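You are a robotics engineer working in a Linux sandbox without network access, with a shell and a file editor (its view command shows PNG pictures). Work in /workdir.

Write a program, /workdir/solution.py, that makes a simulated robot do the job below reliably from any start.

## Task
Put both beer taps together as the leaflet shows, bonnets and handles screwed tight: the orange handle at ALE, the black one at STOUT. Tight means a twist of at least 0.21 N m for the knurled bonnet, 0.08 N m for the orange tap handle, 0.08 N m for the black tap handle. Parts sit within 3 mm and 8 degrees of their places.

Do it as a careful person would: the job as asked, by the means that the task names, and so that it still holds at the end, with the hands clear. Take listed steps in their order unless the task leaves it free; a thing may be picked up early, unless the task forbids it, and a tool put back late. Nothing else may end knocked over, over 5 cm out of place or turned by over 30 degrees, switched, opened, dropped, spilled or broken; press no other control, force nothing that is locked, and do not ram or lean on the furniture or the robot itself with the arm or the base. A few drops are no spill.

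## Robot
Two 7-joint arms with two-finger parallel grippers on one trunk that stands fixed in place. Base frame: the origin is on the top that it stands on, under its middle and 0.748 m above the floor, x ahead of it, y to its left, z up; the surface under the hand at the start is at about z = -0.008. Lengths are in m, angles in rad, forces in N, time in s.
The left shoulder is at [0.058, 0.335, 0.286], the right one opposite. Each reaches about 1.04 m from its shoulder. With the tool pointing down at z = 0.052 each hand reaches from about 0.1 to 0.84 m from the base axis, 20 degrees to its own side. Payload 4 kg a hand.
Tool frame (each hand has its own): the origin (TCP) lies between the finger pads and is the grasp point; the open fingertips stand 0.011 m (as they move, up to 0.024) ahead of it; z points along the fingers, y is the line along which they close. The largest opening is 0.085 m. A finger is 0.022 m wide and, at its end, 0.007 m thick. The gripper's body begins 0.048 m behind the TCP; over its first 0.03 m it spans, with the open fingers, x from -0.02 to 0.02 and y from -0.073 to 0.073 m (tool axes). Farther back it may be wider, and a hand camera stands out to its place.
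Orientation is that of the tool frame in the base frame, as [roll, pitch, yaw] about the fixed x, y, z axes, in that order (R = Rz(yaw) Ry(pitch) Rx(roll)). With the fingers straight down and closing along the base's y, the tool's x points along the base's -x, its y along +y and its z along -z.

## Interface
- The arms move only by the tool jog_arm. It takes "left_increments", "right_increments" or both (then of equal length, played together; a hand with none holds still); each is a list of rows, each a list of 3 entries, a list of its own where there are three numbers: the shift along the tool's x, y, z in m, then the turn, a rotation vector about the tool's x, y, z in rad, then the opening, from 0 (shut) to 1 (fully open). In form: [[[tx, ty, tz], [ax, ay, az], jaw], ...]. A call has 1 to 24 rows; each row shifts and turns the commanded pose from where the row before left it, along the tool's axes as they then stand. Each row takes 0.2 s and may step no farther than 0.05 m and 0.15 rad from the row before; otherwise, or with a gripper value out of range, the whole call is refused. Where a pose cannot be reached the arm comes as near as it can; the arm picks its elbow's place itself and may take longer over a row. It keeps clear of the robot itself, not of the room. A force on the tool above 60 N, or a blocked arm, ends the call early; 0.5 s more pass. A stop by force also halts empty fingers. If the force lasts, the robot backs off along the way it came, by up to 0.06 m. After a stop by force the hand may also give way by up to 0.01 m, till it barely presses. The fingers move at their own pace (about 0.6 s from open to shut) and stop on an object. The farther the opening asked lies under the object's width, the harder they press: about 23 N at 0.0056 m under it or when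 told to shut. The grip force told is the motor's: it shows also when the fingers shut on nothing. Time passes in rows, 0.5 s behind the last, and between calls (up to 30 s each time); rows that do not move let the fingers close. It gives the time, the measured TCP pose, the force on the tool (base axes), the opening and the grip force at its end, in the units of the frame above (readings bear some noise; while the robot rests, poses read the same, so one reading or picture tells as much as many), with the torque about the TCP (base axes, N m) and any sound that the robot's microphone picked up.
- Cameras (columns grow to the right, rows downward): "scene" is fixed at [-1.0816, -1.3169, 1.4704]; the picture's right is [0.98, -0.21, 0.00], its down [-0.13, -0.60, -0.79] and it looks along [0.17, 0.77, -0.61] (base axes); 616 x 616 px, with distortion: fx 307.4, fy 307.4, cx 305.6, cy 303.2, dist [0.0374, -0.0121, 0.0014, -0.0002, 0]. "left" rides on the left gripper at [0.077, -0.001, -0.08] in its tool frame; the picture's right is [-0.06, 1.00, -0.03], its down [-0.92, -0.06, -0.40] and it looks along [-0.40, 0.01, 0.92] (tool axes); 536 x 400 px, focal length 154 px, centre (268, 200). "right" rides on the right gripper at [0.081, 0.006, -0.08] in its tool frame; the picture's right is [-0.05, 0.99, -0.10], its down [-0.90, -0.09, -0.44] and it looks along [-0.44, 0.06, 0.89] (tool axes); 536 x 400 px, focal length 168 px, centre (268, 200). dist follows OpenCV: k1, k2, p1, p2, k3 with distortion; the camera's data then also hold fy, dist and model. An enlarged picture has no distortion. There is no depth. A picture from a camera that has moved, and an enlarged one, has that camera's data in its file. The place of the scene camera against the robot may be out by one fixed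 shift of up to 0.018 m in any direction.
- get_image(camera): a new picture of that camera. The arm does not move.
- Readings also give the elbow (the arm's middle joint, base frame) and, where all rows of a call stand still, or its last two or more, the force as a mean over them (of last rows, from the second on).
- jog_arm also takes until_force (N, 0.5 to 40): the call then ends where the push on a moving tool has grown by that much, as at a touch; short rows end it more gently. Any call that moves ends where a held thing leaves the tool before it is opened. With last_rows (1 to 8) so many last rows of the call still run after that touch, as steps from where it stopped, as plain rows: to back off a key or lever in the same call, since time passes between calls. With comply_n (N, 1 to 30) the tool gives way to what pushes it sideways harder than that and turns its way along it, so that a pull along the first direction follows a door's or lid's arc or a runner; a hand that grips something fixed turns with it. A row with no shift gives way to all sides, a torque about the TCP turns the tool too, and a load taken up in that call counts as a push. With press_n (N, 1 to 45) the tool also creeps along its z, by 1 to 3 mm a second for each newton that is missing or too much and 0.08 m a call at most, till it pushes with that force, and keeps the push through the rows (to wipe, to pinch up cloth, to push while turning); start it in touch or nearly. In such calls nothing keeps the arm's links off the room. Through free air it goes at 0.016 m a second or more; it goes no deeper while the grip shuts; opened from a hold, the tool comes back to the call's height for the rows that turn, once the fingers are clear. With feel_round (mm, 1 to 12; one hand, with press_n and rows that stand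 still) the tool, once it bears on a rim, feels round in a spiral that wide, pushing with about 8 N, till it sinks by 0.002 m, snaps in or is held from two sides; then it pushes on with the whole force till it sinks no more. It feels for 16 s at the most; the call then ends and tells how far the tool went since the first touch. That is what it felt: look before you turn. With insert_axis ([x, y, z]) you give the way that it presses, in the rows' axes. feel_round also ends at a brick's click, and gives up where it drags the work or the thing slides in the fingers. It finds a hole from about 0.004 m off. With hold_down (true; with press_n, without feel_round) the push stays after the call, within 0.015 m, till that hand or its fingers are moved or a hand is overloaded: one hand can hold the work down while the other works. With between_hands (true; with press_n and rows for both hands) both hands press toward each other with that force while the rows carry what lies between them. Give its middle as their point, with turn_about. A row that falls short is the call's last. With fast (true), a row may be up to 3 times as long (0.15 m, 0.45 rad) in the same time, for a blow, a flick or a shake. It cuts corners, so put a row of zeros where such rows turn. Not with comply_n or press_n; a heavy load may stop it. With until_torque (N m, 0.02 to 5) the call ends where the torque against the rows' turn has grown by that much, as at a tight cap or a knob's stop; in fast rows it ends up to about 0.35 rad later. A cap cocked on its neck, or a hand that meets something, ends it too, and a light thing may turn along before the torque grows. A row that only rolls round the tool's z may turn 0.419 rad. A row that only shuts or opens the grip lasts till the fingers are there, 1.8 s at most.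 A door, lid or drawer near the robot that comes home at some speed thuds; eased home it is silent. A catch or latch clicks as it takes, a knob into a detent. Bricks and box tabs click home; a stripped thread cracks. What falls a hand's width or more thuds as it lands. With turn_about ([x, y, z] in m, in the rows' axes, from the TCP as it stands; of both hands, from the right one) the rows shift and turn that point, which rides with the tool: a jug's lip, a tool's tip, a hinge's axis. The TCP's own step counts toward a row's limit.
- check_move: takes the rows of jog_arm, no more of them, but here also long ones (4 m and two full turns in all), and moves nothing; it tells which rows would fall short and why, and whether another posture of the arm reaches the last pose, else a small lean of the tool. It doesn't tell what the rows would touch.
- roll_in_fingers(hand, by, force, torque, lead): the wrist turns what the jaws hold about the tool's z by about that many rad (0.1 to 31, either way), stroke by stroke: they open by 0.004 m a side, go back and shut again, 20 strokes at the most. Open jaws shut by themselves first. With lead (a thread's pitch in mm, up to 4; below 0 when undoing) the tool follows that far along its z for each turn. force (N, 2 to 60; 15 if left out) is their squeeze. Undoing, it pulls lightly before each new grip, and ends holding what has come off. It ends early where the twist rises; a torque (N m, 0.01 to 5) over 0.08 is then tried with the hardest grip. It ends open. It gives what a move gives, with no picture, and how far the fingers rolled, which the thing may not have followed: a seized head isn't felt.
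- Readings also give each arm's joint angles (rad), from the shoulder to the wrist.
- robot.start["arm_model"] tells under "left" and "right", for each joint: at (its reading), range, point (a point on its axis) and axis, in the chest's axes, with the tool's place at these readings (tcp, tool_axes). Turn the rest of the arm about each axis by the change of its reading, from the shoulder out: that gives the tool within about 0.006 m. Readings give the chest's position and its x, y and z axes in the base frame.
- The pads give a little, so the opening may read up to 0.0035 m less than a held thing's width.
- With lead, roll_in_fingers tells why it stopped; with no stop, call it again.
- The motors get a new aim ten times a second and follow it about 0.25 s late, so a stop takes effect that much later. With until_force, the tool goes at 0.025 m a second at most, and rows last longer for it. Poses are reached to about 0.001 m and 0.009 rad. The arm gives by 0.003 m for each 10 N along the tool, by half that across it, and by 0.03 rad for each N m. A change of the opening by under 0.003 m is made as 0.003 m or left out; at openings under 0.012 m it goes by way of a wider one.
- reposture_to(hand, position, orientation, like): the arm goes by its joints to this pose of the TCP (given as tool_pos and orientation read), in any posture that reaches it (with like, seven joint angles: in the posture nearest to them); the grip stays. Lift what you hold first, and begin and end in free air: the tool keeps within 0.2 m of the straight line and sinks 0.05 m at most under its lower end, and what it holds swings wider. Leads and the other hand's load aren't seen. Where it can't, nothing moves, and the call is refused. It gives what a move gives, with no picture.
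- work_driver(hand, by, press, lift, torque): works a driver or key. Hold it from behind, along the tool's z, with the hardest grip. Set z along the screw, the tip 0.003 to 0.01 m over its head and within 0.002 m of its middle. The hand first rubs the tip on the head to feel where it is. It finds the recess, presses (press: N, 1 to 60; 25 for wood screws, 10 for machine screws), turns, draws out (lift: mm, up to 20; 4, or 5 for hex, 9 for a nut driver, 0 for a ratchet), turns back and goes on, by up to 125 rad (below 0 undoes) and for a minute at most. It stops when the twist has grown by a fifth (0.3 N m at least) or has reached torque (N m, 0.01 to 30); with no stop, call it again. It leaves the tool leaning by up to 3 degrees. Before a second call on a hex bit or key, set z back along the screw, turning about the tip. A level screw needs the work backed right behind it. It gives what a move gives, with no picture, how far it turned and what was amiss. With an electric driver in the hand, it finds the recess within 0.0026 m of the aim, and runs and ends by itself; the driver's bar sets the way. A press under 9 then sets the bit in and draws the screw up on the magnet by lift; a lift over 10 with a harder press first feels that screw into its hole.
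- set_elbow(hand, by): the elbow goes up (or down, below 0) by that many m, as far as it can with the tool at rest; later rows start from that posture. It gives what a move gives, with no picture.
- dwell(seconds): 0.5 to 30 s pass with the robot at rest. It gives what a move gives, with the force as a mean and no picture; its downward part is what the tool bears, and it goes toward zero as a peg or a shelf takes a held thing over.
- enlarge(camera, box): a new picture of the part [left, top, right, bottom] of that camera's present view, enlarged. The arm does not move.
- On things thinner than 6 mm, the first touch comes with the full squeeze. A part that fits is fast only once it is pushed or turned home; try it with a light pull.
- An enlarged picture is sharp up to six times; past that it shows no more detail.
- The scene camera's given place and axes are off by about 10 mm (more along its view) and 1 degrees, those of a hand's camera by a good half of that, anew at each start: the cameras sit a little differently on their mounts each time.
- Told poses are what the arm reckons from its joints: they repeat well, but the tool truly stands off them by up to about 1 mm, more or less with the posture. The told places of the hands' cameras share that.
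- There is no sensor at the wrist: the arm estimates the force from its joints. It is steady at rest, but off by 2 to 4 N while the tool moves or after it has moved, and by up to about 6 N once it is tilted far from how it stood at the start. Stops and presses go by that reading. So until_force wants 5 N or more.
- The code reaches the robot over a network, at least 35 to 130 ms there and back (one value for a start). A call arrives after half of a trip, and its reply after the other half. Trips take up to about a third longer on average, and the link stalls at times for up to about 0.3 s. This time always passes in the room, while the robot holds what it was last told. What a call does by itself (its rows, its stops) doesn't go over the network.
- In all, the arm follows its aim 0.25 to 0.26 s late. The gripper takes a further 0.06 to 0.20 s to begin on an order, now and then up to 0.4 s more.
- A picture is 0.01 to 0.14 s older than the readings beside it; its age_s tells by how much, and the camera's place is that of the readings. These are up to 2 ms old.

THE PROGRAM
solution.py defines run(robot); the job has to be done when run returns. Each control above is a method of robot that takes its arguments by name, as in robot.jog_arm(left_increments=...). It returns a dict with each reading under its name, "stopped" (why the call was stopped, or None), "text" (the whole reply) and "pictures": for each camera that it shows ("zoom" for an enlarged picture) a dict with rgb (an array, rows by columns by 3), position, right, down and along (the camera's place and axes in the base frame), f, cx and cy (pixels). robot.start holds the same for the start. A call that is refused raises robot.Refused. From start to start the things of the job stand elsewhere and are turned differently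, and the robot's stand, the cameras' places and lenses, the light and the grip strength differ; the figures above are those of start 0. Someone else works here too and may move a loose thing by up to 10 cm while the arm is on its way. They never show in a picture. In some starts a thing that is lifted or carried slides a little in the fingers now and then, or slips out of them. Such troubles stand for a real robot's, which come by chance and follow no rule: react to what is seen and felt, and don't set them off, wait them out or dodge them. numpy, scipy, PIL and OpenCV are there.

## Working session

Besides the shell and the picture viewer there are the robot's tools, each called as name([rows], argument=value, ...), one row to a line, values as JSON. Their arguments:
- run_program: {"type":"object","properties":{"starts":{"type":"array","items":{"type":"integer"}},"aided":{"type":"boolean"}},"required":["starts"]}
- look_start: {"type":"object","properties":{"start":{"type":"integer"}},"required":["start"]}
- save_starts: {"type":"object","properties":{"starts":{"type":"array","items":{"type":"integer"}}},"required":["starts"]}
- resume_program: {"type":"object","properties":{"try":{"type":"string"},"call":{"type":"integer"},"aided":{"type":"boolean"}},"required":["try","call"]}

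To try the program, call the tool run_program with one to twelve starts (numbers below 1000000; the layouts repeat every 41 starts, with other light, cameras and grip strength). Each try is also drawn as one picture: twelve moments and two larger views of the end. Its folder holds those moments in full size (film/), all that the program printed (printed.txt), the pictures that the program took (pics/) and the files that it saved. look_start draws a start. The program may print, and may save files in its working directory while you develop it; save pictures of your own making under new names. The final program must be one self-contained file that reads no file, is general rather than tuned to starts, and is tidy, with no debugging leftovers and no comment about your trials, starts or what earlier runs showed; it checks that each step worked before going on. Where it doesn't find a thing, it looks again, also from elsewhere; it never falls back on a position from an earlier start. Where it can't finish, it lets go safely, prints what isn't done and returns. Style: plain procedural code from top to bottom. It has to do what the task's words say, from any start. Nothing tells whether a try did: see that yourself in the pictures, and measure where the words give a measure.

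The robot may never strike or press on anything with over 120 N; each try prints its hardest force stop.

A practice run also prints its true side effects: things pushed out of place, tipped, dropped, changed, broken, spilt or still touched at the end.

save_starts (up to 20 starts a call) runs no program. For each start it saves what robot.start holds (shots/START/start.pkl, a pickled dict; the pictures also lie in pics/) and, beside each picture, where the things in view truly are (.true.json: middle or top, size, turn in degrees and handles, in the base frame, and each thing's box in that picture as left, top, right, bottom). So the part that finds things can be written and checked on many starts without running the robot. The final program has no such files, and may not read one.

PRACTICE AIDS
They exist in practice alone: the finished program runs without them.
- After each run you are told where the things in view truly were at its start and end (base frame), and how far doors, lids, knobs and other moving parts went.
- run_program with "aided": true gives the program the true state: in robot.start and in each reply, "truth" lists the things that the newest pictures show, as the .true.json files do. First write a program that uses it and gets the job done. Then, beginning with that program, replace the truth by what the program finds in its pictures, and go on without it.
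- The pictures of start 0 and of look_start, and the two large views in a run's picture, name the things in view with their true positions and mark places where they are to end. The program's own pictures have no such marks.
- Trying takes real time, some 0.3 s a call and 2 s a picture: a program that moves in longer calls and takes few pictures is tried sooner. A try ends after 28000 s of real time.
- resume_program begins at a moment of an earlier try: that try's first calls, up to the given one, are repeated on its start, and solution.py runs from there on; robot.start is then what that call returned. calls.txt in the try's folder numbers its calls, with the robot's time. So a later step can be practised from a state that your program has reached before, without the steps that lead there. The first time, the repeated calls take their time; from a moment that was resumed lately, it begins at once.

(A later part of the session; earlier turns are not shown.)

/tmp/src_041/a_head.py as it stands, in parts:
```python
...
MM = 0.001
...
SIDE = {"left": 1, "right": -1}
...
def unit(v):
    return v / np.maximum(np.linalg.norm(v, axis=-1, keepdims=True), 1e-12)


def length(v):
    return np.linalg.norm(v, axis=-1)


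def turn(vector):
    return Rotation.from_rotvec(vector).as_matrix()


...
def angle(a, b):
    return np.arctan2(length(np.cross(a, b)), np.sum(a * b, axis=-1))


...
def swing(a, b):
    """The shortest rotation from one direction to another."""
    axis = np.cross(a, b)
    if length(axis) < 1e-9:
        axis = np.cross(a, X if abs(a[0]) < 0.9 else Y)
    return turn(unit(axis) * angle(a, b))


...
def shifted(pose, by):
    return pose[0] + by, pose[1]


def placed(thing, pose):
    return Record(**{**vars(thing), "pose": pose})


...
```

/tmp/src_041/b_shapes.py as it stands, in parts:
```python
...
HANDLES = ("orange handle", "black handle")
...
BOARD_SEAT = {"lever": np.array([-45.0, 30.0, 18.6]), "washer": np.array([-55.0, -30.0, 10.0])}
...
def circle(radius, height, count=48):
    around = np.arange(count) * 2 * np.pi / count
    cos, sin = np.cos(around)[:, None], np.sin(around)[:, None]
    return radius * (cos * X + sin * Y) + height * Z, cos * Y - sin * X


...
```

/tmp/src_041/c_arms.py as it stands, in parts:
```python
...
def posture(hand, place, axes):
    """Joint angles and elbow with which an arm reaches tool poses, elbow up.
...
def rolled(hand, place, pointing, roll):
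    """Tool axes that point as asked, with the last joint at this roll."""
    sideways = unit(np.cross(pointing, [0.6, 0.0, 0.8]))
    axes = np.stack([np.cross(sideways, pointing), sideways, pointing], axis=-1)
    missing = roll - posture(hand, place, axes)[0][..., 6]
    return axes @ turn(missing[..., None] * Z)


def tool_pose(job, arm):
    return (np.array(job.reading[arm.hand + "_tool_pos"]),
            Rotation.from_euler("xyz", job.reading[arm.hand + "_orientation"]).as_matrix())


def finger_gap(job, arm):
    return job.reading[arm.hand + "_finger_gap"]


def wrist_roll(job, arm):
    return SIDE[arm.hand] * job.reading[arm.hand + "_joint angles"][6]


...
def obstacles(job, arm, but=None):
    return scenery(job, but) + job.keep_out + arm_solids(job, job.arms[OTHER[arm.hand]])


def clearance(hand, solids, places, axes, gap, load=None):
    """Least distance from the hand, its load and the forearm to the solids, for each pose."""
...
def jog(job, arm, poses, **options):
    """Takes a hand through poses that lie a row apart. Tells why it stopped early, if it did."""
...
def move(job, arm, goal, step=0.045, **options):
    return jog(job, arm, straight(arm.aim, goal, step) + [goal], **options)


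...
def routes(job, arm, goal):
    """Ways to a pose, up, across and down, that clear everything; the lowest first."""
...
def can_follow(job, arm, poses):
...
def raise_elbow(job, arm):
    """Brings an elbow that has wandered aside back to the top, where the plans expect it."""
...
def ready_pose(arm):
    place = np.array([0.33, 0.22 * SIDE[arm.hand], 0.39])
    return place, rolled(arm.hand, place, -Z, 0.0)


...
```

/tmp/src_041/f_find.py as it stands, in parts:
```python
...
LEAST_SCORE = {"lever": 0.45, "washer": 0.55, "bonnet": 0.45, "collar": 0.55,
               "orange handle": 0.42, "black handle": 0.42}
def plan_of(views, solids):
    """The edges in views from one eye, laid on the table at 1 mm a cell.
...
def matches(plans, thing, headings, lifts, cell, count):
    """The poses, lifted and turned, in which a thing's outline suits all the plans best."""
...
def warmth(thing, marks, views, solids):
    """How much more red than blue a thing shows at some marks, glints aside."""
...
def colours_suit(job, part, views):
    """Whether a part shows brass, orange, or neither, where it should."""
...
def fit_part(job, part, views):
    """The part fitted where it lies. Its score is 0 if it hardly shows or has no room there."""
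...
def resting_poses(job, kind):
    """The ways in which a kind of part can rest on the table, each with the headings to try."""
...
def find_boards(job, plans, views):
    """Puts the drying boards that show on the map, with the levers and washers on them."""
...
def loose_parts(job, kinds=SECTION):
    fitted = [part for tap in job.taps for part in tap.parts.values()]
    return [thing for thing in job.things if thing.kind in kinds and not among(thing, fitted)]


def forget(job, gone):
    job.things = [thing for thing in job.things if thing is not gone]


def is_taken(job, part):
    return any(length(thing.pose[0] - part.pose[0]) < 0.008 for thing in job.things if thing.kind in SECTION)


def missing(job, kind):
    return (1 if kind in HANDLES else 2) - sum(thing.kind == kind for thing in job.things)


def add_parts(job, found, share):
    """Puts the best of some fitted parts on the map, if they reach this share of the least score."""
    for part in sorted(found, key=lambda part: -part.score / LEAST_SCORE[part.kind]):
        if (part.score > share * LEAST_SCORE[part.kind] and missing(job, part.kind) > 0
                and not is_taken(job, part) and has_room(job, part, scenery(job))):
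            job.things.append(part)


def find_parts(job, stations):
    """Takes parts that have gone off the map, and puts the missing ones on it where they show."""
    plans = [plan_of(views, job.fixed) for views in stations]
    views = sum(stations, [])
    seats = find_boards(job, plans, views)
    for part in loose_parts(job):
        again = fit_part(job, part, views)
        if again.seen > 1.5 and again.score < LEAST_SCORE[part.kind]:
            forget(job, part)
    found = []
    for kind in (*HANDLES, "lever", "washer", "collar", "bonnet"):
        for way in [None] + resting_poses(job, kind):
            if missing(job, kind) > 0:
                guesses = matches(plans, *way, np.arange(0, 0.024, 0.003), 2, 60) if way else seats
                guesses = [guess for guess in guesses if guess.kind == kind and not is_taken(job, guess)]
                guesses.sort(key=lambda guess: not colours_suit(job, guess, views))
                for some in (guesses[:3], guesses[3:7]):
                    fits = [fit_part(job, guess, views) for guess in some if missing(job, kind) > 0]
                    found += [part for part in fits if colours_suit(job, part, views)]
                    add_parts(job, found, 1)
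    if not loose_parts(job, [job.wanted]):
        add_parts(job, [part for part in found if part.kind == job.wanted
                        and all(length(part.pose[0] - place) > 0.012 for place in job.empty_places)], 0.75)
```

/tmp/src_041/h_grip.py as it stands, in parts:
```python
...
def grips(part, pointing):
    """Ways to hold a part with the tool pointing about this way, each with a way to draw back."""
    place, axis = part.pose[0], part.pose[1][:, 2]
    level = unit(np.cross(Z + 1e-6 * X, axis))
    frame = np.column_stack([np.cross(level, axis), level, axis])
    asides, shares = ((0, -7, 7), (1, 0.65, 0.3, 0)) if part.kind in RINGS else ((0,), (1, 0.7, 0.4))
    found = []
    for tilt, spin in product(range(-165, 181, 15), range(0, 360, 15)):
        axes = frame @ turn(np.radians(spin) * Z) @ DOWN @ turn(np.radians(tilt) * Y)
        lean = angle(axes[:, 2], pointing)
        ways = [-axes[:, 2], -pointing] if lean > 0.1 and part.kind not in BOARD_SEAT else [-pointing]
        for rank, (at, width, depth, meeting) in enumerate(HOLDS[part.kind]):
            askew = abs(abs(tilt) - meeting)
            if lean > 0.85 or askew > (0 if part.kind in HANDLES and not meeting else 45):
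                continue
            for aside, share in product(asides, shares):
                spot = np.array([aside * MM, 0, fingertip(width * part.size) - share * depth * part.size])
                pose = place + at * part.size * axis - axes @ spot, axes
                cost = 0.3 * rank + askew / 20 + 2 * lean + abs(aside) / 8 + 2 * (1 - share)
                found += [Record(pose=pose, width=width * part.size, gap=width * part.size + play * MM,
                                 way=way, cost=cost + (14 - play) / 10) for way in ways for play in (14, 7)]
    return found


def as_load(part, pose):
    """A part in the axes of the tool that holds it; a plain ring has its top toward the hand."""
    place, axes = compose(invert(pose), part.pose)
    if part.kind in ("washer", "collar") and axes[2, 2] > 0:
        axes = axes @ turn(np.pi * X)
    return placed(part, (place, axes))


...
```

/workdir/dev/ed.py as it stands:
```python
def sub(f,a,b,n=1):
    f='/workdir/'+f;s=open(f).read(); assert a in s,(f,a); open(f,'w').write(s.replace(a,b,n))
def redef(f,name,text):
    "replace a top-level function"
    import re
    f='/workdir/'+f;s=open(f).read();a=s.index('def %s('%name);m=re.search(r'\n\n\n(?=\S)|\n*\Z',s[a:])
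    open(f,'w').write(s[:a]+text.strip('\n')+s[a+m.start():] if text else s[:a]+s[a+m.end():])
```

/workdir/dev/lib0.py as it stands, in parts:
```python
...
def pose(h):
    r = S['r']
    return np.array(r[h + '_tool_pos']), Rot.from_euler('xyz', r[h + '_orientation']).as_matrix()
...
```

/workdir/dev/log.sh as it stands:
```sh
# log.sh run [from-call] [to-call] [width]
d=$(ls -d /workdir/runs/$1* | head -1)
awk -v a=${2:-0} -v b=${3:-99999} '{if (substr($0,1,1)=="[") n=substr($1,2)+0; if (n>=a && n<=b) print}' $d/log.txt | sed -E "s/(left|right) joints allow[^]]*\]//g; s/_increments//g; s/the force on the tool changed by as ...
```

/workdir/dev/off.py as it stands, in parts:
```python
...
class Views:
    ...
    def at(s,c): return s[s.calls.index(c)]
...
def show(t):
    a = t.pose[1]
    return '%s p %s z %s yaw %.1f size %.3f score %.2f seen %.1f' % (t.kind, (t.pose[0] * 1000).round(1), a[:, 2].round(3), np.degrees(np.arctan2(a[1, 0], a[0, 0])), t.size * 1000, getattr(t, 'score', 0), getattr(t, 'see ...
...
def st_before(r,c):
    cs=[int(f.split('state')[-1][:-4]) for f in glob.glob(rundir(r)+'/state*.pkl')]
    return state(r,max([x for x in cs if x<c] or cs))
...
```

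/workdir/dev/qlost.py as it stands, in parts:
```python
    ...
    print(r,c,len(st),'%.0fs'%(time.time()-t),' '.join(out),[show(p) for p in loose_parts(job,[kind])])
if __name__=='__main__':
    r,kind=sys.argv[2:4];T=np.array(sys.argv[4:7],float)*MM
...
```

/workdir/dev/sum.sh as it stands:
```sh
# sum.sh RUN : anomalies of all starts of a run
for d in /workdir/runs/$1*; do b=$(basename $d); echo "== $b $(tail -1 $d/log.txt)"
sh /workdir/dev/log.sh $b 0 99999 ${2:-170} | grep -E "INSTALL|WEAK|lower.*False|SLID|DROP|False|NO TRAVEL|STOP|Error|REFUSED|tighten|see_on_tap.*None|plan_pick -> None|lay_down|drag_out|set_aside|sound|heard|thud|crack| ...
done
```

```bash
cd /workdir && cat > /tmp/e43.py <<'EOF'
import sys; sys.path.insert(0,'dev')
from ed import *
redef('src/f_find.py','find_parts','''def leaning(lever, views):
    """Poses of a lever that leans in its slot: those that have most brass at the top of the stem."""
    foot, marks = lever.pose[0] - 0.02 * Z, np.vstack([circle(2, z, 6)[0] for z in range(13, 30, 4)])
    leans = turn(np.vstack([circle(lean, 0, int(40 * lean))[0] for lean in np.arange(0.2, 0.75, 0.1)]))
    levers = [placed(lever, (foot + 0.025 * lean[:, 2], lean @ lever.pose[1])) for lean in leans]
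    return sorted(levers, key=lambda lever: -warmth(lever, marks, views, []))[:3]


def proposals(job, kind, seats, plans, views):
    """Sets of poses in which to look for a kind of part, for as long as one is missing."""
    seats = [seat for seat in seats if seat.kind == kind]
    yield seats
    for way in resting_poses(job, kind):
        if missing(job, kind) > 0:
            yield matches(plans, *way, np.arange(0, 0.024, 0.003), 2, 60)
    for seat in seats:
        if kind == "lever" and missing(job, kind) > 0:
            yield leaning(seat, views)


def find_parts(job, stations):
    """Takes parts that have gone off the map, and puts the missing ones on it where they show."""
    plans = [plan_of(views, job.fixed) for views in stations]
    views = sum(stations, [])
    seats = find_boards(job, plans, views)
    for part in loose_parts(job):
        again = fit_part(job, part, views)
        if again.seen > 1.5 and again.score < LEAST_SCORE[part.kind]:
            forget(job, part)
    found = []
    for kind in (*HANDLES, "lever", "washer", "collar", "bonnet"):
        for guesses in proposals(job, kind, seats, plans, views):
            guesses = [guess for guess in guesses if not is_taken(job, guess)]
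            guesses.sort(key=lambda guess: not colours_suit(job, guess, views))
            for some in (guesses[:3], guesses[3:7]):
                fits = [fit_part(job, guess, views) for guess in some if missing(job, kind) > 0]
                found += [part for part in fits if colours_suit(job, part, views)]
                add_parts(job, found, 1)
    if not loose_parts(job, [job.wanted]):
        add_parts(job, [part for part in found if part.kind == job.wanted
                        and all(length(part.pose[0] - place) > 0.012 for place in job.empty_places)], 0.75)
''')
sub('src/h_grip.py','''        ways = [-axes[:, 2], -pointing] if lean > 0.1 and part.kind not in BOARD_SEAT else [-pointing]
''','''        ways = [-axes[:, 2], -pointing] if lean > 0.1 else [-pointing]
        if part.kind in BOARD_SEAT:
            ways = [axis if angle(axis, -pointing) < 0.8 else -pointing]
''')
EOF
python3 /tmp/e43.py; cd dev; sh par.sh qlost.py 041_start21 lever 313 244 36 130 310
```

```text
041_start21 140 3 30s 0.14/3.1c *0.18/4.6c *0.19/4.8c 0.37/1.3c 0.36/2.0c 0.00/3.1c 0.16/2.3c 0.00/2.1c 0.23/2.0c 0.22/2.0c *0.21/5.8c *0.59/5.7 *0.67/5.7 ['lever p [313.1 244.7  35.9] z [-0.338 -0.321  0.885] yaw 26.9 size 0.943 score 0.67 seen 5.7']
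041_start21 256 6 56s 0.13/2.4c 0.16/2.4c 0.14/1.0c *0.21/2.0 *0.22/1.9 0.16/2.3c 0.00/1.0c 0.33/3.0 0.00/1.0c 0.00/2.1c 0.33/3.0c 0.00/2.4c 0.20/2.9c 0.17/2.4c 0.19/2.6c 0.18/2.5c *0.64/2.1 *0.64/2.1 *0.64/2.1 ['lever p [313.3 245.1  35.2] z [-0.339 -0.326  0.883] yaw 26.8 size 0.943 score 0.64 seen 2.1']
041_start21 211 6 59s 0.16/3.0c *0.21/2.2 0.14/2.7c 0.15/2.2c *0.21/2.2 0.16/2.5c 0.39/3.7c 0.29/3.5c 0.00/0.9c 0.36/3.9c 0.42/2.6c 0.29/4.7c 0.40/2.5c *0.59/3.0 *0.60/3.0 *0.60/3.0 ['lever p [313.5 245.5  35.4] z [-0.335 -0.324  0.885] yaw 26.8 size 0.943 score 0.60 seen 3.0']
041_start21 308 5 49s 0.16/3.4c 0.16/2.4c 0.14/2.9c *0.23/2.3 0.16/2.4c *0.23/2.3 0.00/1.2c 0.29/2.9c 0.39/2.6c 0.34/2.9c 0.51/3.1c 0.22/5.0c 0.00/0.6c 0.17/2.5c 0.16/2.6c 0.16/2.8c *0.25/2.4 *0.40/2.0 *0.60/1.9 ['lever p [312.8 245.2  35.7] z [-0.338 -0.327  0.883] yaw 26.4 size 0.943 score 0.60 seen 1.9']
```

```bash
cd /workdir && for s in 22 31 33 34 35 36 38 17 27 32 37; do sh dev/sum.sh 041_start$s 170; done
```

```text
== 041_start22 [581 1218 cpu88] CHECKPOINT 581 end
  #INSTALL STOUT
[333 567] > STOP twist start_thread stopped in row 10 (left hand): the torque grew by the amount asked
 [.17 .0 .27 .31] grip 29 [.3 .22 .16 .09 .1 .29] grip 29 [.15 .25] grip 29 [.16 .23] grip 28
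== 041_start31 [651 1313 cpu118] CHECKPOINT 651 end
  #INSTALL ALE
[120 182] > STOP travel travel stopped in row 7 (right hand): the held thing left the tool
[120 182] > line_up right ALE [0. 0. 0.] -> False (<lever p [-0.1 -0.5 28. ] z [-0.007 0.006 -1. ] score 0.66 seen 0.8>, rise 35.2)
[132 193] > see_on_tap right ALE lever -> None None
  #INSTALL STOUT
[391 630] > STOP twist start_thread stopped in row 11 (right hand): the torque grew by the amount asked
[405 649] > STOP twist start_thread stopped in row 3 (right hand): the torque grew by the amount asked
  #INSTALL ALE
[529 897] fit line_up lever moved [-0.2 0.1 0. ] score 0.30 seen 0.37 WEAK
  #INSTALL STOUT
[633 1179] > STOP twist start_thread stopped in row 8 (right hand): the torque grew by the amount asked
 [.02 .1 .1 .1 .04 .15 .28 .27] grip 26 [.2 .22 .14 .11 .06 .42 .27] grip 26 [.11 .17 .25] grip 26 [.21 .16] grip 26
== 041_start33 [585 1233 cpu93] CHECKPOINT 585 end
 [.32 .32] grip 30 [.34 .18 .21 .1 .15 .25 .26] grip 30 [.12 .07 .19 .24] grip 30 [.19 .15] grip 30
== 041_start34 [683 1282 cpu137] CHECKPOINT 683 end
  #INSTALL ALE
[381 660] > grasp -> False 
[411 688] > inspect left <collar p [372.9 -75.8 0. ] z [ 0. -0. 1.] score 0.81 seen 4.0> -> False 
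  #INSTALL STOUT
[458 757] > NO TRAVEL grasp left [ 0.2191 -0.3426 0.1173] [ 0.1871 -0.3463 0.0764] [-0. -0. -1.]
[458 757] > grasp -> False 
[464 764] > NO TRAVEL grasp left [ 0.1726 -0.2239 0.1177] [ 0.1872 -0.3464 0.0758] [-0. 0. -1.]
[464 764] > grasp -> False 
  #INSTALL ALE
[510 825] > fit_load -> <orange handle p [329.5 -2.6 385.3] z [-0.002 -0.747 0.665] score 0.67 seen 1.0> moved [ 5.9 -0.1 -0.2] turn 4 SLID
  #INSTALL STOUT
[582 1042] > fit_load -> <black handle p [278.6 120.4 62. ] z [-0.054 0.938 0.344] score 0.43 seen 0.9> moved [ 5.4 -0.8 -0.2] turn 20 SLID
[582 1042] > NO TRAVEL hand_over right [0.2727 0.1201 0.083 ] [ 0.3322 -0.0149 0.3965] [-0.0513 0.4594 -0.8868]
[582 1042] > NO TRAVEL hand_over right [0.2727 0.1201 0.083 ] [ 0.3022 -0.0149 0.4765] [-0.0513 0.4594 -0.8868]
[582 1042] > NO TRAVEL hand_over right [0.2727 0.1201 0.083 ] [ 0.3622 -0.0149 0.5365] [-0.0513 0.4594 -0.8868]
[582 1042] > hand_over right STOUT -> False 
[582 1042] > NO TRAVEL lay_down right [0.2727 0.1201 0.083 ] [0.1322 0.1646 0.0876] [ 0. 0. -1.]
[582 1042] > NO TRAVEL lay_down right [0.2727 0.1201 0.083 ] [0.166 0.1931 0.0876] [ 0. 0. -1.]
[582 1042] > NO TRAVEL lay_down right [0.2727 0.1201 0.083 ] [0.1663 0.1929 0.0876] [ 0. 0. -1.]
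[582 1042] > NO TRAVEL lay_down right [0.2727 0.1201 0.083 ] [0.166 0.1931 0.0876] [ 0. 0. -1.]
[582 1042] > NO TRAVEL lay_down right [0.2727 0.1201 0.083 ] [0.1663 0.1929 0.0876] [ 0. 0. -1.]
[582 1042] > NO TRAVEL lay_down right [0.2727 0.1201 0.083 ] [0.166 0.1931 0.0876] [ 0. 0. -1.]
[582 1042] > NO TRAVEL lay_down right [0.2727 0.1201 0.083 ] [0.1663 0.1929 0.0876] [ 0. 0. -1.]
[582 1042] > NO TRAVEL lay_down right [0.2727 0.1201 0.083 ] [0.1661 0.1932 0.0876] [ 0. 0. -1.]
[582 1042] > NO TRAVEL lay_down right [0.2727 0.1201 0.083 ] [0.1328 0.0523 0.0876] [ 0. 0. -1.]
[585 1050] > lay_down right -> None 
[624 1100] > fit_load -> <black handle p [330. 1.9 381.3] z [-0.01 0.624 0.781] score 0.62 seen 0.8> moved [ 2.5 -0.1 0.1] turn 1 SLID
 [.15 .0 .19 .29 .29] grip 34 [.18 .24 .12 .01 .33 .31] grip 34 [.14 .27] grip 34 [.2 .15] grip 34
== 041_start35 [677 1461 cpu158] CHECKPOINT 677 end
  #INSTALL ALE
[285 444] > STOP twist start_thread stopped in row 6 (right hand): the torque grew by the amount asked
  #INSTALL STOUT
[522 1062] > plan_pick -> None 
[532 1083] > plan_pick -> None 
[558 1126] > drag_out <black handle p [251.3 207.2 12.8] z [ 0.999 -0.022 0.039] score 0.55 seen 2.6> 0 -> True 
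[558 1126] > plan_pick -> None 
[564 1142] > plan_pick -> None 
[570 1166] > NO TRAVEL <genexpr> left [0.2258 0.1947 0.0741] [0.1523 0.1339 0.2377] [ 0. 0. -1.]
[570 1166] > NO TRAVEL <genexpr> left [0.2258 0.1947 0.0741] [0.177 0.1835 0.2377] [ 0. 0. -1.]
[570 1166] > NO TRAVEL <genexpr> left [0.2258 0.1947 0.0741] [0.193 0.1453 0.2377] [ 0. 0. -1.]
[570 1166] > NO TRAVEL <genexpr> left [0.2258 0.1947 0.0741] [0.3432 0.143 0.2377] [ 0. 0. -1.]
[570 1166] > NO TRAVEL <genexpr> left [0.2258 0.1947 0.0741] [0.2418 0.1835 0.2578] [ 0. 0. -1.]
[570 1166] > NO TRAVEL <genexpr> left [0.2258 0.1947 0.0741] [0.1711 0.2633 0.3022] [ 0. 0. -1.]
[570 1166] > NO TRAVEL <genexpr> left [0.2258 0.1947 0.0741] [0.1418 0.1565 0.3022] [ 0. 0. -1.]
[570 1166] > NO TRAVEL <genexpr> left [0.2258 0.1947 0.0741] [0.1497 0.1835 0.3022] [ 0. 0. -1.]
[570 1166] > NO TRAVEL <genexpr> left [0.2258 0.1947 0.0741] [0.2278 0.0733 0.3022] [ 0. 0. -1.]
[570 1166] > NO TRAVEL <genexpr> left [0.2258 0.1947 0.0741] [0.3568 0.1194 0.3022] [ 0. 0. -1.]
[570 1166] > NO TRAVEL <genexpr> left [0.2258 0.1947 0.0741] [0.1407 0.2808 0.3851] [ 0. 0. -1.]
[570 1166] > NO TRAVEL <genexpr> left [0.2258 0.1947 0.0741] [0.09 0.1339 0.3851] [ 0. 0. -1.]
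[570 1166] > NO TRAVEL <genexpr> left [0.2258 0.1947 0.0741] [0.1067 0.1565 0.3851] [ 0. 0. -1.]
[570 1166] > NO TRAVEL <genexpr> left [0.2258 0.1947 0.0741] [0.1407 0.0861 0.3851] [ 0. 0. -1.]
[570 1166] > NO TRAVEL <genexpr> left [0.2258 0.1947 0.0741] [0.4456 0.1603 0.3851] [ 0. 0. -1.]
[570 1166] > NO TRAVEL <genexpr> left [0.2258 0.1947 0.0741] [0.1523 0.1339 0.2377] [ 0. 0. -1.]
[570 1166] > NO TRAVEL <genexpr> left [0.2258 0.1947 0.0741] [0.177 0.1835 0.2377] [ 0. 0. -1.]
[570 1166] > NO TRAVEL <genexpr> left [0.2258 0.1947 0.0741] [0.193 0.1453 0.2377] [ 0. 0. -1.]
[570 1166] > NO TRAVEL <genexpr> left [0.2258 0.1947 0.0741] [0.3432 0.143 0.2377] [ 0. 0. -1.]
[570 1166] > NO TRAVEL <genexpr> left [0.2258 0.1947 0.0741] [0.2418 0.1835 0.2578] [ 0. 0. -1.]
[570 1166] > NO TRAVEL <genexpr> left [0.2258 0.1947 0.0741] [0.1711 0.2633 0.3022] [ 0. 0. -1.]
[570 1166] > NO TRAVEL <genexpr> left [0.2258 0.1947 0.0741] [0.1418 0.1565 0.3022] [ 0. 0. -1.]
[570 1166] > NO TRAVEL <genexpr> left [0.2258 0.1947 0.0741] [0.1497 0.1835 0.3022] [ 0. 0. -1.]
[570 1166] > NO TRAVEL <genexpr> left [0.2258 0.1947 0.0741] [0.2278 0.0733 0.3022] [ 0. 0. -1.]
[570 1166] > NO TRAVEL <genexpr> left [0.2258 0.1947 0.0741] [0.3568 0.1194 0.3022] [ 0. 0. -1.]
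[570 1166] > NO TRAVEL <genexpr> left [0.2258 0.1947 0.0741] [0.1407 0.2808 0.3851] [ 0. 0. -1.]
[570 1166] > NO TRAVEL <genexpr> left [0.2258 0.1947 0.0741] [0.09 0.1339 0.3851] [ 0. 0. -1.]
[570 1166] > NO TRAVEL <genexpr> left [0.2258 0.1947 0.0741] [0.1067 0.1565 0.3851] [ 0. 0. -1.]
[570 1166] > NO TRAVEL <genexpr> left [0.2258 0.1947 0.0741] [0.1407 0.0861 0.3851] [ 0. 0. -1.]
[570 1166] > NO TRAVEL <genexpr> left [0.2258 0.1947 0.0741] [0.4456 0.1603 0.3851] [ 0. 0. -1.]
[570 1166] > NO TRAVEL <genexpr> left [0.2258 0.1947 0.0741] [0.1523 0.1339 0.2377] [ 0. 0. -1.]
[570 1166] > NO TRAVEL <genexpr> left [0.2258 0.1947 0.0741] [0.177 0.1835 0.2377] [ 0. 0. -1.]
[570 1166] > NO TRAVEL <genexpr> left [0.2258 0.1947 0.0741] [0.193 0.1453 0.2377] [ 0. 0. -1.]
[570 1166] > NO TRAVEL <genexpr> left [0.2258 0.1947 0.0741] [0.3432 0.143 0.2377] [ 0. 0. -1.]
[570 1166] > NO TRAVEL <genexpr> left [0.2258 0.1947 0.0741] [0.2418 0.1835 0.2578] [ 0. 0. -1.]
[570 1166] > NO TRAVEL <genexpr> left [0.2258 0.1947 0.0741] [0.1711 0.2633 0.3022] [ 0. 0. -1.]
[570 1166] > NO TRAVEL <genexpr> left [0.2258 0.1947 0.0741] [0.1418 0.1565 0.3022] [ 0. 0. -1.]
[570 1166] > NO TRAVEL <genexpr> left [0.2258 0.1947 0.0741] [0.1497 0.1835 0.3022] [ 0. 0. -1.]
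[570 1166] > NO TRAVEL <genexpr> left [0.2258 0.1947 0.0741] [0.2278 0.0733 0.3022] [ 0. 0. -1.]
[570 1166] > NO TRAVEL <genexpr> left [0.2258 0.1947 0.0741] [0.3568 0.1194 0.3022] [ 0. 0. -1.]
[570 1166] > NO TRAVEL <genexpr> left [0.2258 0.1947 0.0741] [0.1407 0.2808 0.3851] [ 0. 0. -1.]
[570 1166] > NO TRAVEL <genexpr> left [0.2258 0.1947 0.0741] [0.09 0.1339 0.3851] [ 0. 0. -1.]
[570 1166] > NO TRAVEL <genexpr> left [0.2258 0.1947 0.0741] [0.1067 0.1565 0.3851] [ 0. 0. -1.]
[570 1166] > NO TRAVEL <genexpr> left [0.2258 0.1947 0.0741] [0.1407 0.0861 0.3851] [ 0. 0. -1.]
[570 1166] > NO TRAVEL <genexpr> left [0.2258 0.1947 0.0741] [0.4456 0.1603 0.3851] [ 0. 0. -1.]
[570 1166] > drag_out <black handle p [250.6 205.1 12.9] z [ 0.999 -0.025 0.039] score 0.55 seen 2.6> 1 -> True 
[570 1166] > plan_pick -> None 
[595 1193] > inspect left <black handle p [250.6 205.1 12.9] z [ 0.999 -0.025 0.039] score 0.55 seen 2.6> -> False 
[636 1274] > fit_load -> <black handle p [237.6 -10.7 213. ] z [ 0.006 -0.013 1. ] score 0.65 seen 1.0> moved [-0.4 -0.4 2.6] turn 1 SLID
[636 1274] fit line_up lever moved [-0.6 -0.3 0. ] score 0.28 seen 0.29 WEAK
[639 1290] > STOP twist start_thread stopped in row 23 (left hand): the torque grew by the amount asked
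 [.13 .13 .03 .31 .32] grip 22 [.25 .22 .15 .02 .35 .3] grip 23 [.16 .14] grip 23 [.28 .39] grip 23
== 041_start36 [641 1266 cpu130] CHECKPOINT 641 end
  #INSTALL STOUT
[595 1109] > lower left STOUT -> False 
 [.16 .08 .24 .32 .3] grip 30 [.31 .25 .19 .1 .18 .35] grip 30 [.15 .13] grip 30 [.11 .13 .11 .16] grip 29
== 041_start38 [653 1271 cpu135] CHECKPOINT 653 end
  #INSTALL ALE
[516 899] > STOP twist start_thread stopped in row 7 (left hand): the torque grew by the amount asked
 [.16 .25 .18 .19 .05 .18 .27 .24 .22 .09 .18 .26] grip 22 [.22 .18 .22 .12 -.05 .29 .2 .14 .1 .02 .24 .24 .19] grip 23 [.17 .23] grip 23 [.17 .18] grip 23
== 041_start17 [583 1148 cpu88] CHECKPOINT 583 end
  #INSTALL STOUT
[566 1052] > STOP twist start_thread stopped in row 5 (right hand): the torque grew by the amount asked
 [.43 .6] grip 40 [.5 .45] grip 41 [.16 .16] grip 41 [.3 .25] grip 41
== 041_start27 [587 1226 cpu98] CHECKPOINT 587 end
  #INSTALL STOUT
[547 1071] > fit_load -> <black handle p [297.6 21.3 194.5] z [0.009 0.016 1. ] score 0.58 seen 0.9> moved [-0.7 -0.2 3. ] turn 1 SLID
 [.01 .23 .23 .22 .11 .0 .35 .26] grip 27 [.38 .25 .1 -.03 .42] grip 27 [.11 .17 .27] grip 27 [.14 .18] grip 27
== 041_start32 [598 1184 cpu89] CHECKPOINT 598 end
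 [.27 .41] grip 32 [.24 .13 .2 .39 .28] grip 32 [.12 .3 .25] grip 32 [.18 .21] grip 32
== 041_start37 [655 1333 cpu99] CHECKPOINT 655 end
  #INSTALL ALE
[261 390] > STOP travel travel stopped in row 6 (right hand): the held thing left the tool
[261 390] > line_up right ALE [0. 0. 0.] -> False (<bonnet p [ 0.3 0.2 19.7] z [-0.004 -0.009 -1. ] score 0.71 seen 1.0>, rise 9.9)
[273 402] > see_on_tap right ALE bonnet -> None None
  #INSTALL STOUT
[395 659] > fit_load -> <bonnet p [ 248.6 -119.5 161.7] z [-0.002 0.004 1. ] score 0.65 seen 0.8> moved [-0.5 0.3 3. ] turn 0 SLID
 [.3 .21 .19 .14 .2 .41] grip 26 [.19 .16 .05 .31 .39] grip 26 [.23 .25] grip 26 [.12 .22] grip 26
```

```bash
cd /workdir; grep -n "def leaning\|def proposals" src/f_find.py; sh dev/log.sh 041_start35 520 600 210 | grep -v "NO TRAVEL" | head -70
```

```text
223:def leaning(lever, views):
231:def proposals(job, kind, seats, plans, views):
[521 1062] . {right: 9} p [0.1804, 0.1776, 0.2722] F [-1.0, 0.5, -1.4] M [0.03, -0.21, 0.01] gap 0.0461 0.0 el5 | 
[522 1062] > see_on_tap right ALE orange handle -> <orange handle p [241.8 108.8 166.8] z [-0.001 -0.004 1. ] score 0.59 seen 2.0> rise 0.4 off [0.3 0.5]
[522 1062] CHECKPOINT 522 INSTALL STOUT black handle
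[522 1062] > plan_pick -> None 
[524 1070] . {right: 16} p [0.331, -0.2203, 0.3893] F [-0.2, 1.4, -1.9] M [-0.3, 0.02, -0.01] gap 0.0461 0.1 el1 | 
[525 1072] . reposture_to {hand: right, position: [0.31, -0.33, 0.7], like: [0.0, -0.402, 0.0, 1.075, -0.0, 1.683, -0.0], orientation: [3.142, -0.785, 0.0]} p [0.3096, -0.3298, 0.6997] F [-2.0, 0.9, -1.8] M [-0
[526 1074] . reposture_to {hand: left, position: [0.33, 0.22, 0.39], like: [0.387, -0.054, -0.0, 1.645, 0.0, 1.55, 0.0], orientation: [3.142, 0.0, -0.387]} p [0.3294, 0.2198, 0.3895] F [-0.7, -0.4, -0.5] M [0.2
[528 1077] . {left: 11} p [0.2671, 0.2251, 0.1315] F [-0.8, -0.6, -0.2] M [0.13, -0.17, -0.09] gap 0.0331 0.0 el1 | 
[531 1083] . {left: 22} p [0.2902, 0.2974, 0.1314] F [-1.8, -0.5, -0.6] M [0.08, -0.28, -0.01] gap 0.0331 0.1 el3 | 
[532 1083] > inspect left <black handle p [251.3 207.2 12.8] z [ 0.999 -0.022 0.039] score 0.55 seen 2.6> -> True 
[532 1083] > plan_pick -> None 
[532 1083] > plan_pick -> None 
[532 1083] > plan_pick -> right <black handle p [238.8 185.5 12.8] z [ 0.999 -0.022 0.039] score 0.55 seen 2.6> <grip p [210. 186. 29.] z [ 0.04 -0. -1. ] gap 26 cost 1.84> 
[534 1097] . {left: 24} p [0.2658, 0.2475, 0.1167] F [-0.3, -0.4, 0.1] M [0.16, 0.03, -0.04] gap 0.0 18.1 el1 | 
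[535 1102] . {left: 21} p [0.2478, 0.2095, 0.1063] F [-1.2, 0.2, 0.3] M [0.08, -0.14, 0.0] gap 0.0 17.0 el8 | 
[536 1104] . {left: 8, until_force: 8} p [0.2475, 0.2099, 0.0564] F [-2.2, -0.7, -0.6] M [0.1, -0.34, -0.04] gap 0.0 17.7 el8 | 
[537 1107] . {left: 11, until_force: 6} p [0.248, 0.2098, 0.0492] F [-1.6, -1.7, 0.8] M [0.26, -0.24, 0.0] gap 0.0 17.0 el8 | stopped in row 11 (left hand): TOUCH
[538 1110] . {left: 9, press_n: 7, insert_axis: [-0.215, 0.119, 0.969]} p [0.2351, 0.1877, 0.0436] F [-1.1, -0.7, -0.1] M [0.1, -0.17, -0.11] gap 0.0 17.9 el8 | 
[539 1111] . {left: 5} p [0.2357, 0.188, 0.0684] F [-1.1, -1.6, 0.1] M [0.28, -0.3, -0.13] gap 0.0 18.2 el8 | 
[540 1113] . set_elbow {hand: left, by: 0.1} p [0.2358, 0.188, 0.0684] F [-0.7, -1.4, 0.3] M [0.27, -0.28, -0.08] gap 0.0 17.9 el6 | 
[542 1116] . {left: 15} p [0.3304, 0.0417, 0.2381] F [-0.6, -0.1, 0.7] M [0.17, -0.1, -0.1] gap 0.0 17.8 el3 | 
[548 1120] . {left: 11} p [0.0835, 0.1083, 0.2378] F [-0.6, -0.1, -0.4] M [0.14, -0.11, -0.06] gap 0.0 18.0 el1 | 
[554 1126] . {left: 19} p [0.1001, 0.1065, 0.2377] F [-1.3, -0.7, -0.5] M [0.17, -0.25, -0.07] gap 0.0 17.2 el1 | 
[558 1126] > find_parts [3] -> None 
 board p [ 223.5 -158.1 17.9] z [-0. -0. 1.] score 1.22 seen 4.0
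 black handle p [251.3 207.2 12.8] z [ 0.999 -0.022 0.039] score 0.55 seen 2.6
 lever p [242.1 108.4 96.2] z [-0.003 -0.001 1. ] score 0.71 seen 1.0
 lever p [238.2 -10.6 96.4] z [-0.003 -0.009 1. ] score 0.68 seen 1.0
 washer p [241.3 107.7 94.8] z [ 0.003 -0.003 1. ] score 0.81 seen 1.7
 washer p [237.7 -11.3 95.1] z [-0. -0.001 1. ] score 0.80 seen 1.7
 bonnet p [241.4 108.6 92.3] z [ 0.002 -0.007 1. ] score 0.63 seen 1.8
 bonnet p [238. -10.8 92.3] z [-0.003 -0.003 1. ] score 0.61 seen 1.8
 collar p [241.1 108.1 105.2] z [ 0.006 -0.002 1. ] score 0.77 seen 1.7
 collar p [238.2 -10.9 105.3] z [-0.004 -0. 1. ] score 0.75 seen 1.7
 orange handle p [241.8 108.8 166.8] z [-0.001 -0.004 1. ] score 0.59 seen 2.0
 board p [266.2 308.2 18.9] z [0. 0. 1.] score 0.96 seen 2.0
[558 1126] > drag_out <black handle p [251.3 207.2 12.8] z [ 0.999 -0.022 0.039] score 0.55 seen 2.6> 0 -> True 
[558 1126] > plan_pick -> None 
[558 1126] > plan_pick -> None 
[560 1138] . {left: 13} p [0.2554, 0.2033, 0.1304] F [-1.3, -2.3, -0.6] M [0.3, -0.2, -0.04] gap 0.0 17.7 el3 | 
[563 1142] . {left: 19} p [0.2599, 0.2108, 0.1306] F [-0.6, -1.1, -0.2] M [0.26, -0.07, 0.04] gap 0.0 17.5 el1 | 
[564 1142] > inspect left <black handle p [250.6 205.1 12.9] z [ 0.999 -0.025 0.039] score 0.55 seen 2.6> -> True 
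[564 1142] > plan_pick -> None 
[564 1142] > plan_pick -> None 
[564 1142] > plan_pick -> right <black handle p [238.1 183.4 12.9] z [ 0.999 -0.025 0.039] score 0.55 seen 2.6> <grip p [209. 184. 29.] z [ 0.04 -0. -1. ] gap 26 cost 1.77> 
[564 1142] > plan_pick -> right <black handle p [229. 192.6 12.9] z [ 0.999 -0.025 0.039] score 0.55 seen 2.6> <grip p [185. 194. 28.] z [ 0.04 -0. -1. ] gap 33 cost 1.31> 
[566 1157] . {left: 24} p [0.2459, 0.2082, 0.1062] F [-1.4, -0.1, 0.8] M [0.02, -0.14, -0.11] gap 0.0 17.6 el2 | 
[567 1160] . {left: 8, until_force: 8} p [0.2457, 0.2075, 0.0557] F [-1.7, -0.6, -0.4] M [0.15, -0.33, 0.13] gap 0.0 17.4 el2 | 
[568 1162] . {left: 10, until_force: 6} p [0.246, 0.2072, 0.0491] F [-1.1, -0.7, -0.4] M [0.15, -0.15, 0.1] gap 0.0 17.8 el1 | stopped in row 10 (left hand): TOUCH
[569 1165] . {left: 9, press_n: 7, insert_axis: [-0.214, -0.124, 0.969]} p [0.2258, 0.1947, 0.0491] F [1.0, 0.2, 6.0] M [0.23, -0.24, -0.11] gap 0.0 18.1 el1 | 
[570 1166] . {left: 5} p [0.2239, 0.1944, 0.0721] F [-1.8, -0.4, -1.3] M [0.08, -0.15, -0.27] gap 0.0 18.0 el1 | 
[570 1166] > drag_out <black handle p [250.6 205.1 12.9] z [ 0.999 -0.025 0.039] score 0.55 seen 2.6> 1 -> True 
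[570 1166] > plan_pick -> None 
[570 1166] > plan_pick -> None 
[572 1178] . {left: 8} p [0.2869, 0.2952, 0.1284] F [-0.9, -0.5, -0.5] M [0.11, -0.19, 0.05] gap 0.0 17.2 el1 | 
[575 1181] . {left: 8} p [0.3872, 0.2086, 0.1287] F [-1.1, -0.4, 0.1] M [0.1, -0.27, -0.08] gap 0.0 17.6 el3 | 
[578 1184] . {left: 8} p [0.3932, 0.109, 0.2367] F [-0.7, -0.7, 0.3] M [0.15, -0.02, -0.08] gap 0.0 17.8 el2 | 
[584 1188] . {left: 12} p [0.202, 0.3167, 0.2344] F [-1.5, -0.2, 0.0] M [0.19, -0.14, -0.01] gap 0.0 17.4 el8 | 
[589 1190] . set_elbow {hand: left, by: 0.1} p [0.202, 0.3166, 0.2352] F [-1.4, 0.3, -0.6] M [0.1, -0.17, 0.03] gap 0.0 17.1 el1 | 
[591 1193] . {left: 13} p [0.3603, 0.3519, 0.2381] F [-0.8, -0.4, -0.1] M [0.15, -0.21, 0.0] gap 0.0 18.2 el0 | 
[595 1193] > find_parts [3] -> None 
 board p [ 223.5 -158.1 17.9] z [-0. -0. 1.] score 1.22 seen 4.0
 lever p [242.1 108.4 96.2] z [-0.003 -0.001 1. ] score 0.71 seen 1.0
 lever p [238.2 -10.6 96.4] z [-0.003 -0.009 1. ] score 0.68 seen 1.0
 washer p [241.3 107.7 94.8] z [ 0.003 -0.003 1. ] score 0.81 seen 1.7
 washer p [237.7 -11.3 95.1] z [-0. -0.001 1. ] score 0.80 seen 1.7
 bonnet p [241.4 108.6 92.3] z [ 0.002 -0.007 1. ] score 0.63 seen 1.8
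 bonnet p [238. -10.8 92.3] z [-0.003 -0.003 1. ] score 0.61 seen 1.8
 collar p [241.1 108.1 105.2] z [ 0.006 -0.002 1. ] score 0.77 seen 1.7
 collar p [238.2 -10.9 105.3] z [-0.004 -0. 1. ] score 0.75 seen 1.7
```

```bash
cd /workdir && sh dev/log.sh 041_start34 568 626 210 | grep -v "NO TRAVEL" | head -60
```

```text
[568 1020] . {right: 11} p [0.1737, 0.0866, 0.1351] F [-0.4, -1.1, 0.0] M [0.21, -0.21, -0.05] gap 0.0459 0.1 el3 | 
[571 1024] . {right: 13} p [0.292, 0.1545, 0.135] F [-0.8, -0.8, 0.3] M [0.23, -0.15, 0.14] gap 0.0459 0.1 el1 | 
[572 1024] > inspect right <black handle p [291.7 99.9 12.1] z [0.022 1. 0.008] score 0.64 seen 3.6> -> True 
[572 1024] > plan_pick -> right <black handle p [291.7 99.9 12.1] z [0.022 1. 0.008] score 0.64 seen 3.6> <grip p [286. 105. 32.] z [ 0.24 -0.26 -0.94] gap 29 cost 5.07> 
[574 1032] . {right: 20} p [0.2732, 0.119, 0.0837] F [-1.7, 0.1, 1.1] M [-0.03, -0.31, 0.17] gap 0.029 0.2 el4 | 
[575 1032] fit grasp black handle moved [ 0.6 -0.4 -0. ] turn [0. 0.3 0.2] score 0.59 seen 1.00
[576 1036] . {right: 8, until_force: 8} p [0.2861, 0.1067, 0.0313] F [-2.2, -1.0, 0.9] M [0.18, -0.35, 0.29] gap 0.029 0.1 el4 | 
[577 1037] . {right: 2} p [0.2858, 0.1059, 0.0312] F [-1.9, -0.3, 0.1] M [-0.01, -0.37, 0.24] gap 0.029 0.0 el4 | 
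[578 1038] . {right: 2} p [0.2858, 0.106, 0.0312] F [-2.1, -0.4, 0.0] M [0.03, -0.39, 0.24] gap 0.029 0.0 el4 | 
[579 1038] . {right: 2} p [0.2868, 0.1057, 0.0324] F [-1.1, -0.4, -0.1] M [-0.12, -0.35, 0.23] gap 0.029 0.1 el4 | 
[580 1040] . {right: 2} p [0.2868, 0.1058, 0.0325] F [-0.9, -0.4, 0.1] M [-0.11, -0.37, 0.23] gap 0.0228 33.8 el4 | 
[580 1040] > grasp -> True 
[581 1042] . {right: 9} p [0.2737, 0.1204, 0.0838] F [-0.7, -0.6, -2.6] M [0.21, -0.32, 0.07] gap 0.0228 33.5 el4 | 
[582 1042] > fit_load -> <black handle p [278.6 120.4 62. ] z [-0.054 0.938 0.344] score 0.43 seen 0.9> moved [ 5.4 -0.8 -0.2] turn 20 SLID
[582 1042] > pick -> True 
[582 1042] > hand_over right STOUT -> False 
[583 1048] . {right: 13, until_force: 6} p [0.2725, 0.1196, 0.0479] F [-0.7, 0.2, 2.2] M [0.08, -0.3, 0.21] gap 0.0228 33.4 el4 | 
[584 1049] . {right: 2} p [0.2725, 0.1196, 0.0479] F [-2.3, -0.5, 0.8] M [0.12, -0.48, 0.28] gap 0.0347 0.1 el4 | 
[585 1050] . {right: 6} p [0.2729, 0.1199, 0.1079] F [-2.5, -0.6, -0.8] M [0.08, -0.57, 0.06] gap 0.0347 0.1 el4 | 
[585 1050] > lay_down right -> None 
[587 1053] . {right: 9} p [0.313, 0.1683, 0.2411] F [-0.1, -0.7, -0.6] M [0.06, -0.17, -0.01] gap 0.0347 0.1 el4 | 
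[593 1056] . {right: 11} p [0.2922, -0.0487, 0.2399] F [-0.9, 0.9, -0.1] M [-0.08, -0.17, 0.07] gap 0.0347 0.0 el2 | 
[599 1059] . {right: 10} p [0.1388, 0.0479, 0.2409] F [-0.6, -0.1, 0.1] M [0.0, -0.18, 0.2] gap 0.0347 0.1 el4 | 
[603 1059] > find_parts [3] -> None 
 board p [315.7 263.8 13.7] z [-0. -0. 1.] score 1.36 seen 3.4
 board p [ 205.6 -225.3 13.6] z [-0. 0. 1.] score 1.42 seen 3.3
 lever p [272. 56.1 88.7] z [-0.005 -0.004 1. ] score 0.68 seen 1.0
 lever p [270. -59.3 88.7] z [ 0.006 -0.005 1. ] score 0.67 seen 1.0
 washer p [272.6 55.9 87. ] z [ 0.003 -0.004 1. ] score 0.83 seen 1.7
 washer p [270.7 -59.6 87.1] z [-0.001 0. 1. ] score 0.83 seen 1.7
 bonnet p [271.6 56. 85.1] z [-0.005 -0.007 1. ] score 0.64 seen 1.8
 bonnet p [271. -59.4 85.8] z [ 0.002 -0.002 1. ] score 0.63 seen 1.8
 collar p [272.6 55.7 97.8] z [-0.003 0.007 1. ] score 0.84 seen 1.7
 collar p [269.7 -59.2 97.2] z [ 0.004 -0.003 1. ] score 0.85 seen 1.7
 orange handle p [272.3 56.4 157.6] z [-0.005 -0.002 1. ] score 0.57 seen 2.0
 black handle p [276. 115.2 8.8] z [-0.074 0.997 -0.028] score 0.55 seen 4.3
[603 1059] > tidy_up right -> None 
[603 1059] > plan_pick -> right <black handle p [276. 115.2 8.8] z [-0.074 0.997 -0.028] score 0.55 seen 4.3> <grip p [276. 120. 25.] z [ 0.02 -0.28 -0.96] gap 36 cost 1.94> 
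[603 1059] > plan_pick -> right <black handle p [276. 115.2 8.8] z [-0.074 0.997 -0.028] score 0.55 seen 4.3> <grip p [276. 120. 25.] z [ 0.02 -0.28 -0.96] gap 36 cost 1.94> 
[605 1070] . {right: 10} p [0.2499, 0.1306, 0.1345] F [-1.2, -0.7, -0.9] M [-0.07, -0.2, 0.19] gap 0.0347 0.1 el5 | 
[608 1076] . {right: 22} p [0.3027, 0.1295, 0.1338] F [0.0, -0.1, -0.6] M [0.06, -0.13, 0.01] gap 0.0347 0.1 el4 | 
[609 1076] > inspect right <black handle p [275.7 115.4 11.2] z [-0.066 0.997 -0.045] score 0.55 seen 4.3> -> True 
[609 1076] > plan_pick -> right <black handle p [275.7 115.4 11.2] z [-0.066 0.997 -0.045] score 0.55 seen 4.3> <grip p [276. 109. 28.] z [ 0.02 -0.3 -0.95] gap 34 cost 1.67> 
[611 1083] . {right: 24} p [0.2755, 0.1254, 0.1007] F [-0.5, -0.9, -0.2] M [-0.13, -0.13, 0.15] gap 0.0347 0.0 el6 | 
[612 1084] . {right: 3} p [0.275, 0.1247, 0.0803] F [-1.6, -0.1, 0.4] M [-0.04, -0.29, 0.23] gap 0.0347 0.1 el6 | 
[613 1084] fit grasp black handle moved [ 0.7 -0.6 0. ] turn [ 0. -0. 0.2] score 0.58 seen 1.00
[614 1087] . {right: 8, until_force: 8} p [0.2755, 0.1101, 0.0279] F [-1.0, 0.2, 0.8] M [0.02, -0.18, 0.25] gap 0.0347 0.0 el6 | 
[615 1088] . {right: 2} p [0.2752, 0.1096, 0.0282] F [-1.1, 0.3, 0.7] M [-0.02, -0.23, 0.21] gap 0.0347 0.1 el6 | 
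[616 1089] . {right: 2} p [0.2764, 0.1091, 0.0283] F [-1.3, -0.8, 0.4] M [0.01, -0.23, 0.18] gap 0.0347 0.1 el6 | 
[617 1090] . {right: 2} p [0.2753, 0.1091, 0.0267] F [-1.7, 0.4, 0.9] M [0.04, -0.36, 0.26] gap 0.0347 0.1 el6 | 
[618 1091] . {right: 2} p [0.2753, 0.1091, 0.0268] F [-1.7, 0.6, 1.2] M [0.06, -0.38, 0.28] gap 0.0208 33.9 el6 | 
[618 1091] > grasp -> True 
[619 1094] . {right: 9} p [0.2742, 0.126, 0.0798] F [-2.0, -1.9, -1.6] M [0.34, -0.22, 0.15] gap 0.0208 32.9 el6 | 
[620 1094] > fit_load -> <black handle p [273.6 132.6 63.4] z [-0.057 0.997 -0.05 ] score 0.53 seen 0.8> moved [-0. -0.1 0.6] turn 1
[620 1094] > pick -> True 
[621 1096] . set_elbow {hand: right, by: 0.1} p [0.2742, 0.126, 0.0797] F [-0.7, -0.5, -1.1] M [0.0, -0.29, 0.08] gap 0.0208 34.3 el3 | 
[623 1100] . {right: 14} p [0.3301, -0.0174, 0.3837] F [1.3, -0.7, -0.1] M [0.12, 0.13, 0.26] gap 0.0205 34.2 el0 | 
[624 1100] > fit_load -> <black handle p [330. 1.9 381.3] z [-0.01 0.624 0.781] score 0.62 seen 0.8> moved [ 2.5 -0.1 0.1] turn 1 SLID
[625 1103] . reposture_to {hand: left, position: [0.33, 0.22, 0.39], like: [0.387, -0.054, -0.0, 1.645, 0.0, 1.55, 0.0], orientation: [3.142, 0.0, -0.387]} p [0.3303, 0.2195, 0.3894] F [0.8, 0.6, 1.3] M [0.19, 
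```

```bash
cd /workdir && cat > /tmp/e44.py <<'EOF'
import sys; sys.path.insert(0,'dev')
from ed import *
redef('src/c_arms.py','travel','''def edge_out(job, arm):
    """Shifts a hand and its load out from under whatever keeps them from rising. False if nothing does."""
    solids, (place, axes) = obstacles(job, arm), arm.aim
    steps = np.linspace(0.1, 1, 10)[:, None]

    def worth(shift):
        places = place + np.vstack([steps * shift, shift + 0.15 * steps * Z])
        room = clearance(arm.hand, solids, places, np.array([axes] * 20), finger_gap(job, arm), arm.load)
        return -np.sum(np.maximum(7 * MM - room, 0) ** 2) - 1e-4 * length(shift)

    shift = max([0 * Z] + [aside + up * far * Z for far in (0.015, 0.035, 0.07)
                           for aside in circle(far, 0, 12)[0] for up in (0, 1)], key=worth)
    return shift.any() and not move(job, arm, shifted(arm.aim, shift), 0.008, until_force=10)


def travel(job, arm, goal, onward=()):
    """Takes a hand to a pose by a clear way, if the poses onward are in reach too."""
    raise_elbow(job, arm)
    for first_try in (True, False):
        for poses in islice(routes(job, arm, goal), 3):
            if can_follow(job, arm, poses + list(onward)):
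                return not jog(job, arm, poses + [goal] * 2)
        if not (first_try and edge_out(job, arm)):
            return False
''')
EOF
python3 /tmp/e44.py; cat > /tmp/q3.py <<'EOF'
import sys; sys.path.insert(0,'/workdir/dev')
import off
from off import *
def setarm(job,hand,pose,gap):
    arm=job.arms[hand];arm.aim=pose;arm.gap=gap
    job.reading[hand+'_tool_pos']=pose[0];job.reading[hand+'_orientation']=Rotation.from_matrix(pose[1]).as_euler('xyz');job.reading[hand+'_finger_gap']=gap
    j,e=posture(hand,*pose);job.reading[hand+'_joint angles']=j*np.resize([SIDE[hand],1],7);job.reading[hand+'_elbow']=e
    return arm
def parked(job,hand):
    place=np.array([0.31,0.33*SIDE[hand],0.7]);setarm(job,hand,(place,rolled(hand,place,unit(X-Z),0.0)),.03).parked=True
def fake(job,arm,goal,*a,**k):
    print('move by',(goal[0]-arm.aim[0])*1000);setarm(job,arm.hand,goal,finger_gap(job,arm))
off.move=fake
if __name__=='__main__':
  job=st_before('041_start34',582);V=Views('041_start34');v=V.at(582)
  arm=setarm(job,'right',v.tool,.0228);parked(job,'left')
  h=loose_parts(job,['black handle'])[0];forget(job,h)
  h.pose=np.array([.2786,.1204,.062]),swing(Z,unit(np.array([-.054,.938,.344])));arm.load=as_load(h,v.tool)
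  g=ready_pose(arm);t=time.time();print(len(list(islice(routes(job,arm,g),3))),time.time()-t);t=time.time();print(edge_out(job,arm),time.time()-t,len(list(islice(routes(job,arm,g),3))));print(edge_out(job,arm))
EOF
python3 /tmp/q3.py; grep -n "^570\|^569" runs/041_start35/calls.txt | cut -c1-300; head -3 runs/041_start35/calls.txt | cut -c1-200
```

```text
0 0.11211299896240234
move by [ 0. 15.  0.]
True 0.5056803226470947 3
False
569:569 1164.6 s jog_arm
570:570 1166.2 s jog_arm
1 1.2 s jog_arm
2 2.4 s jog_arm
3 4.0 s set_elbow
```

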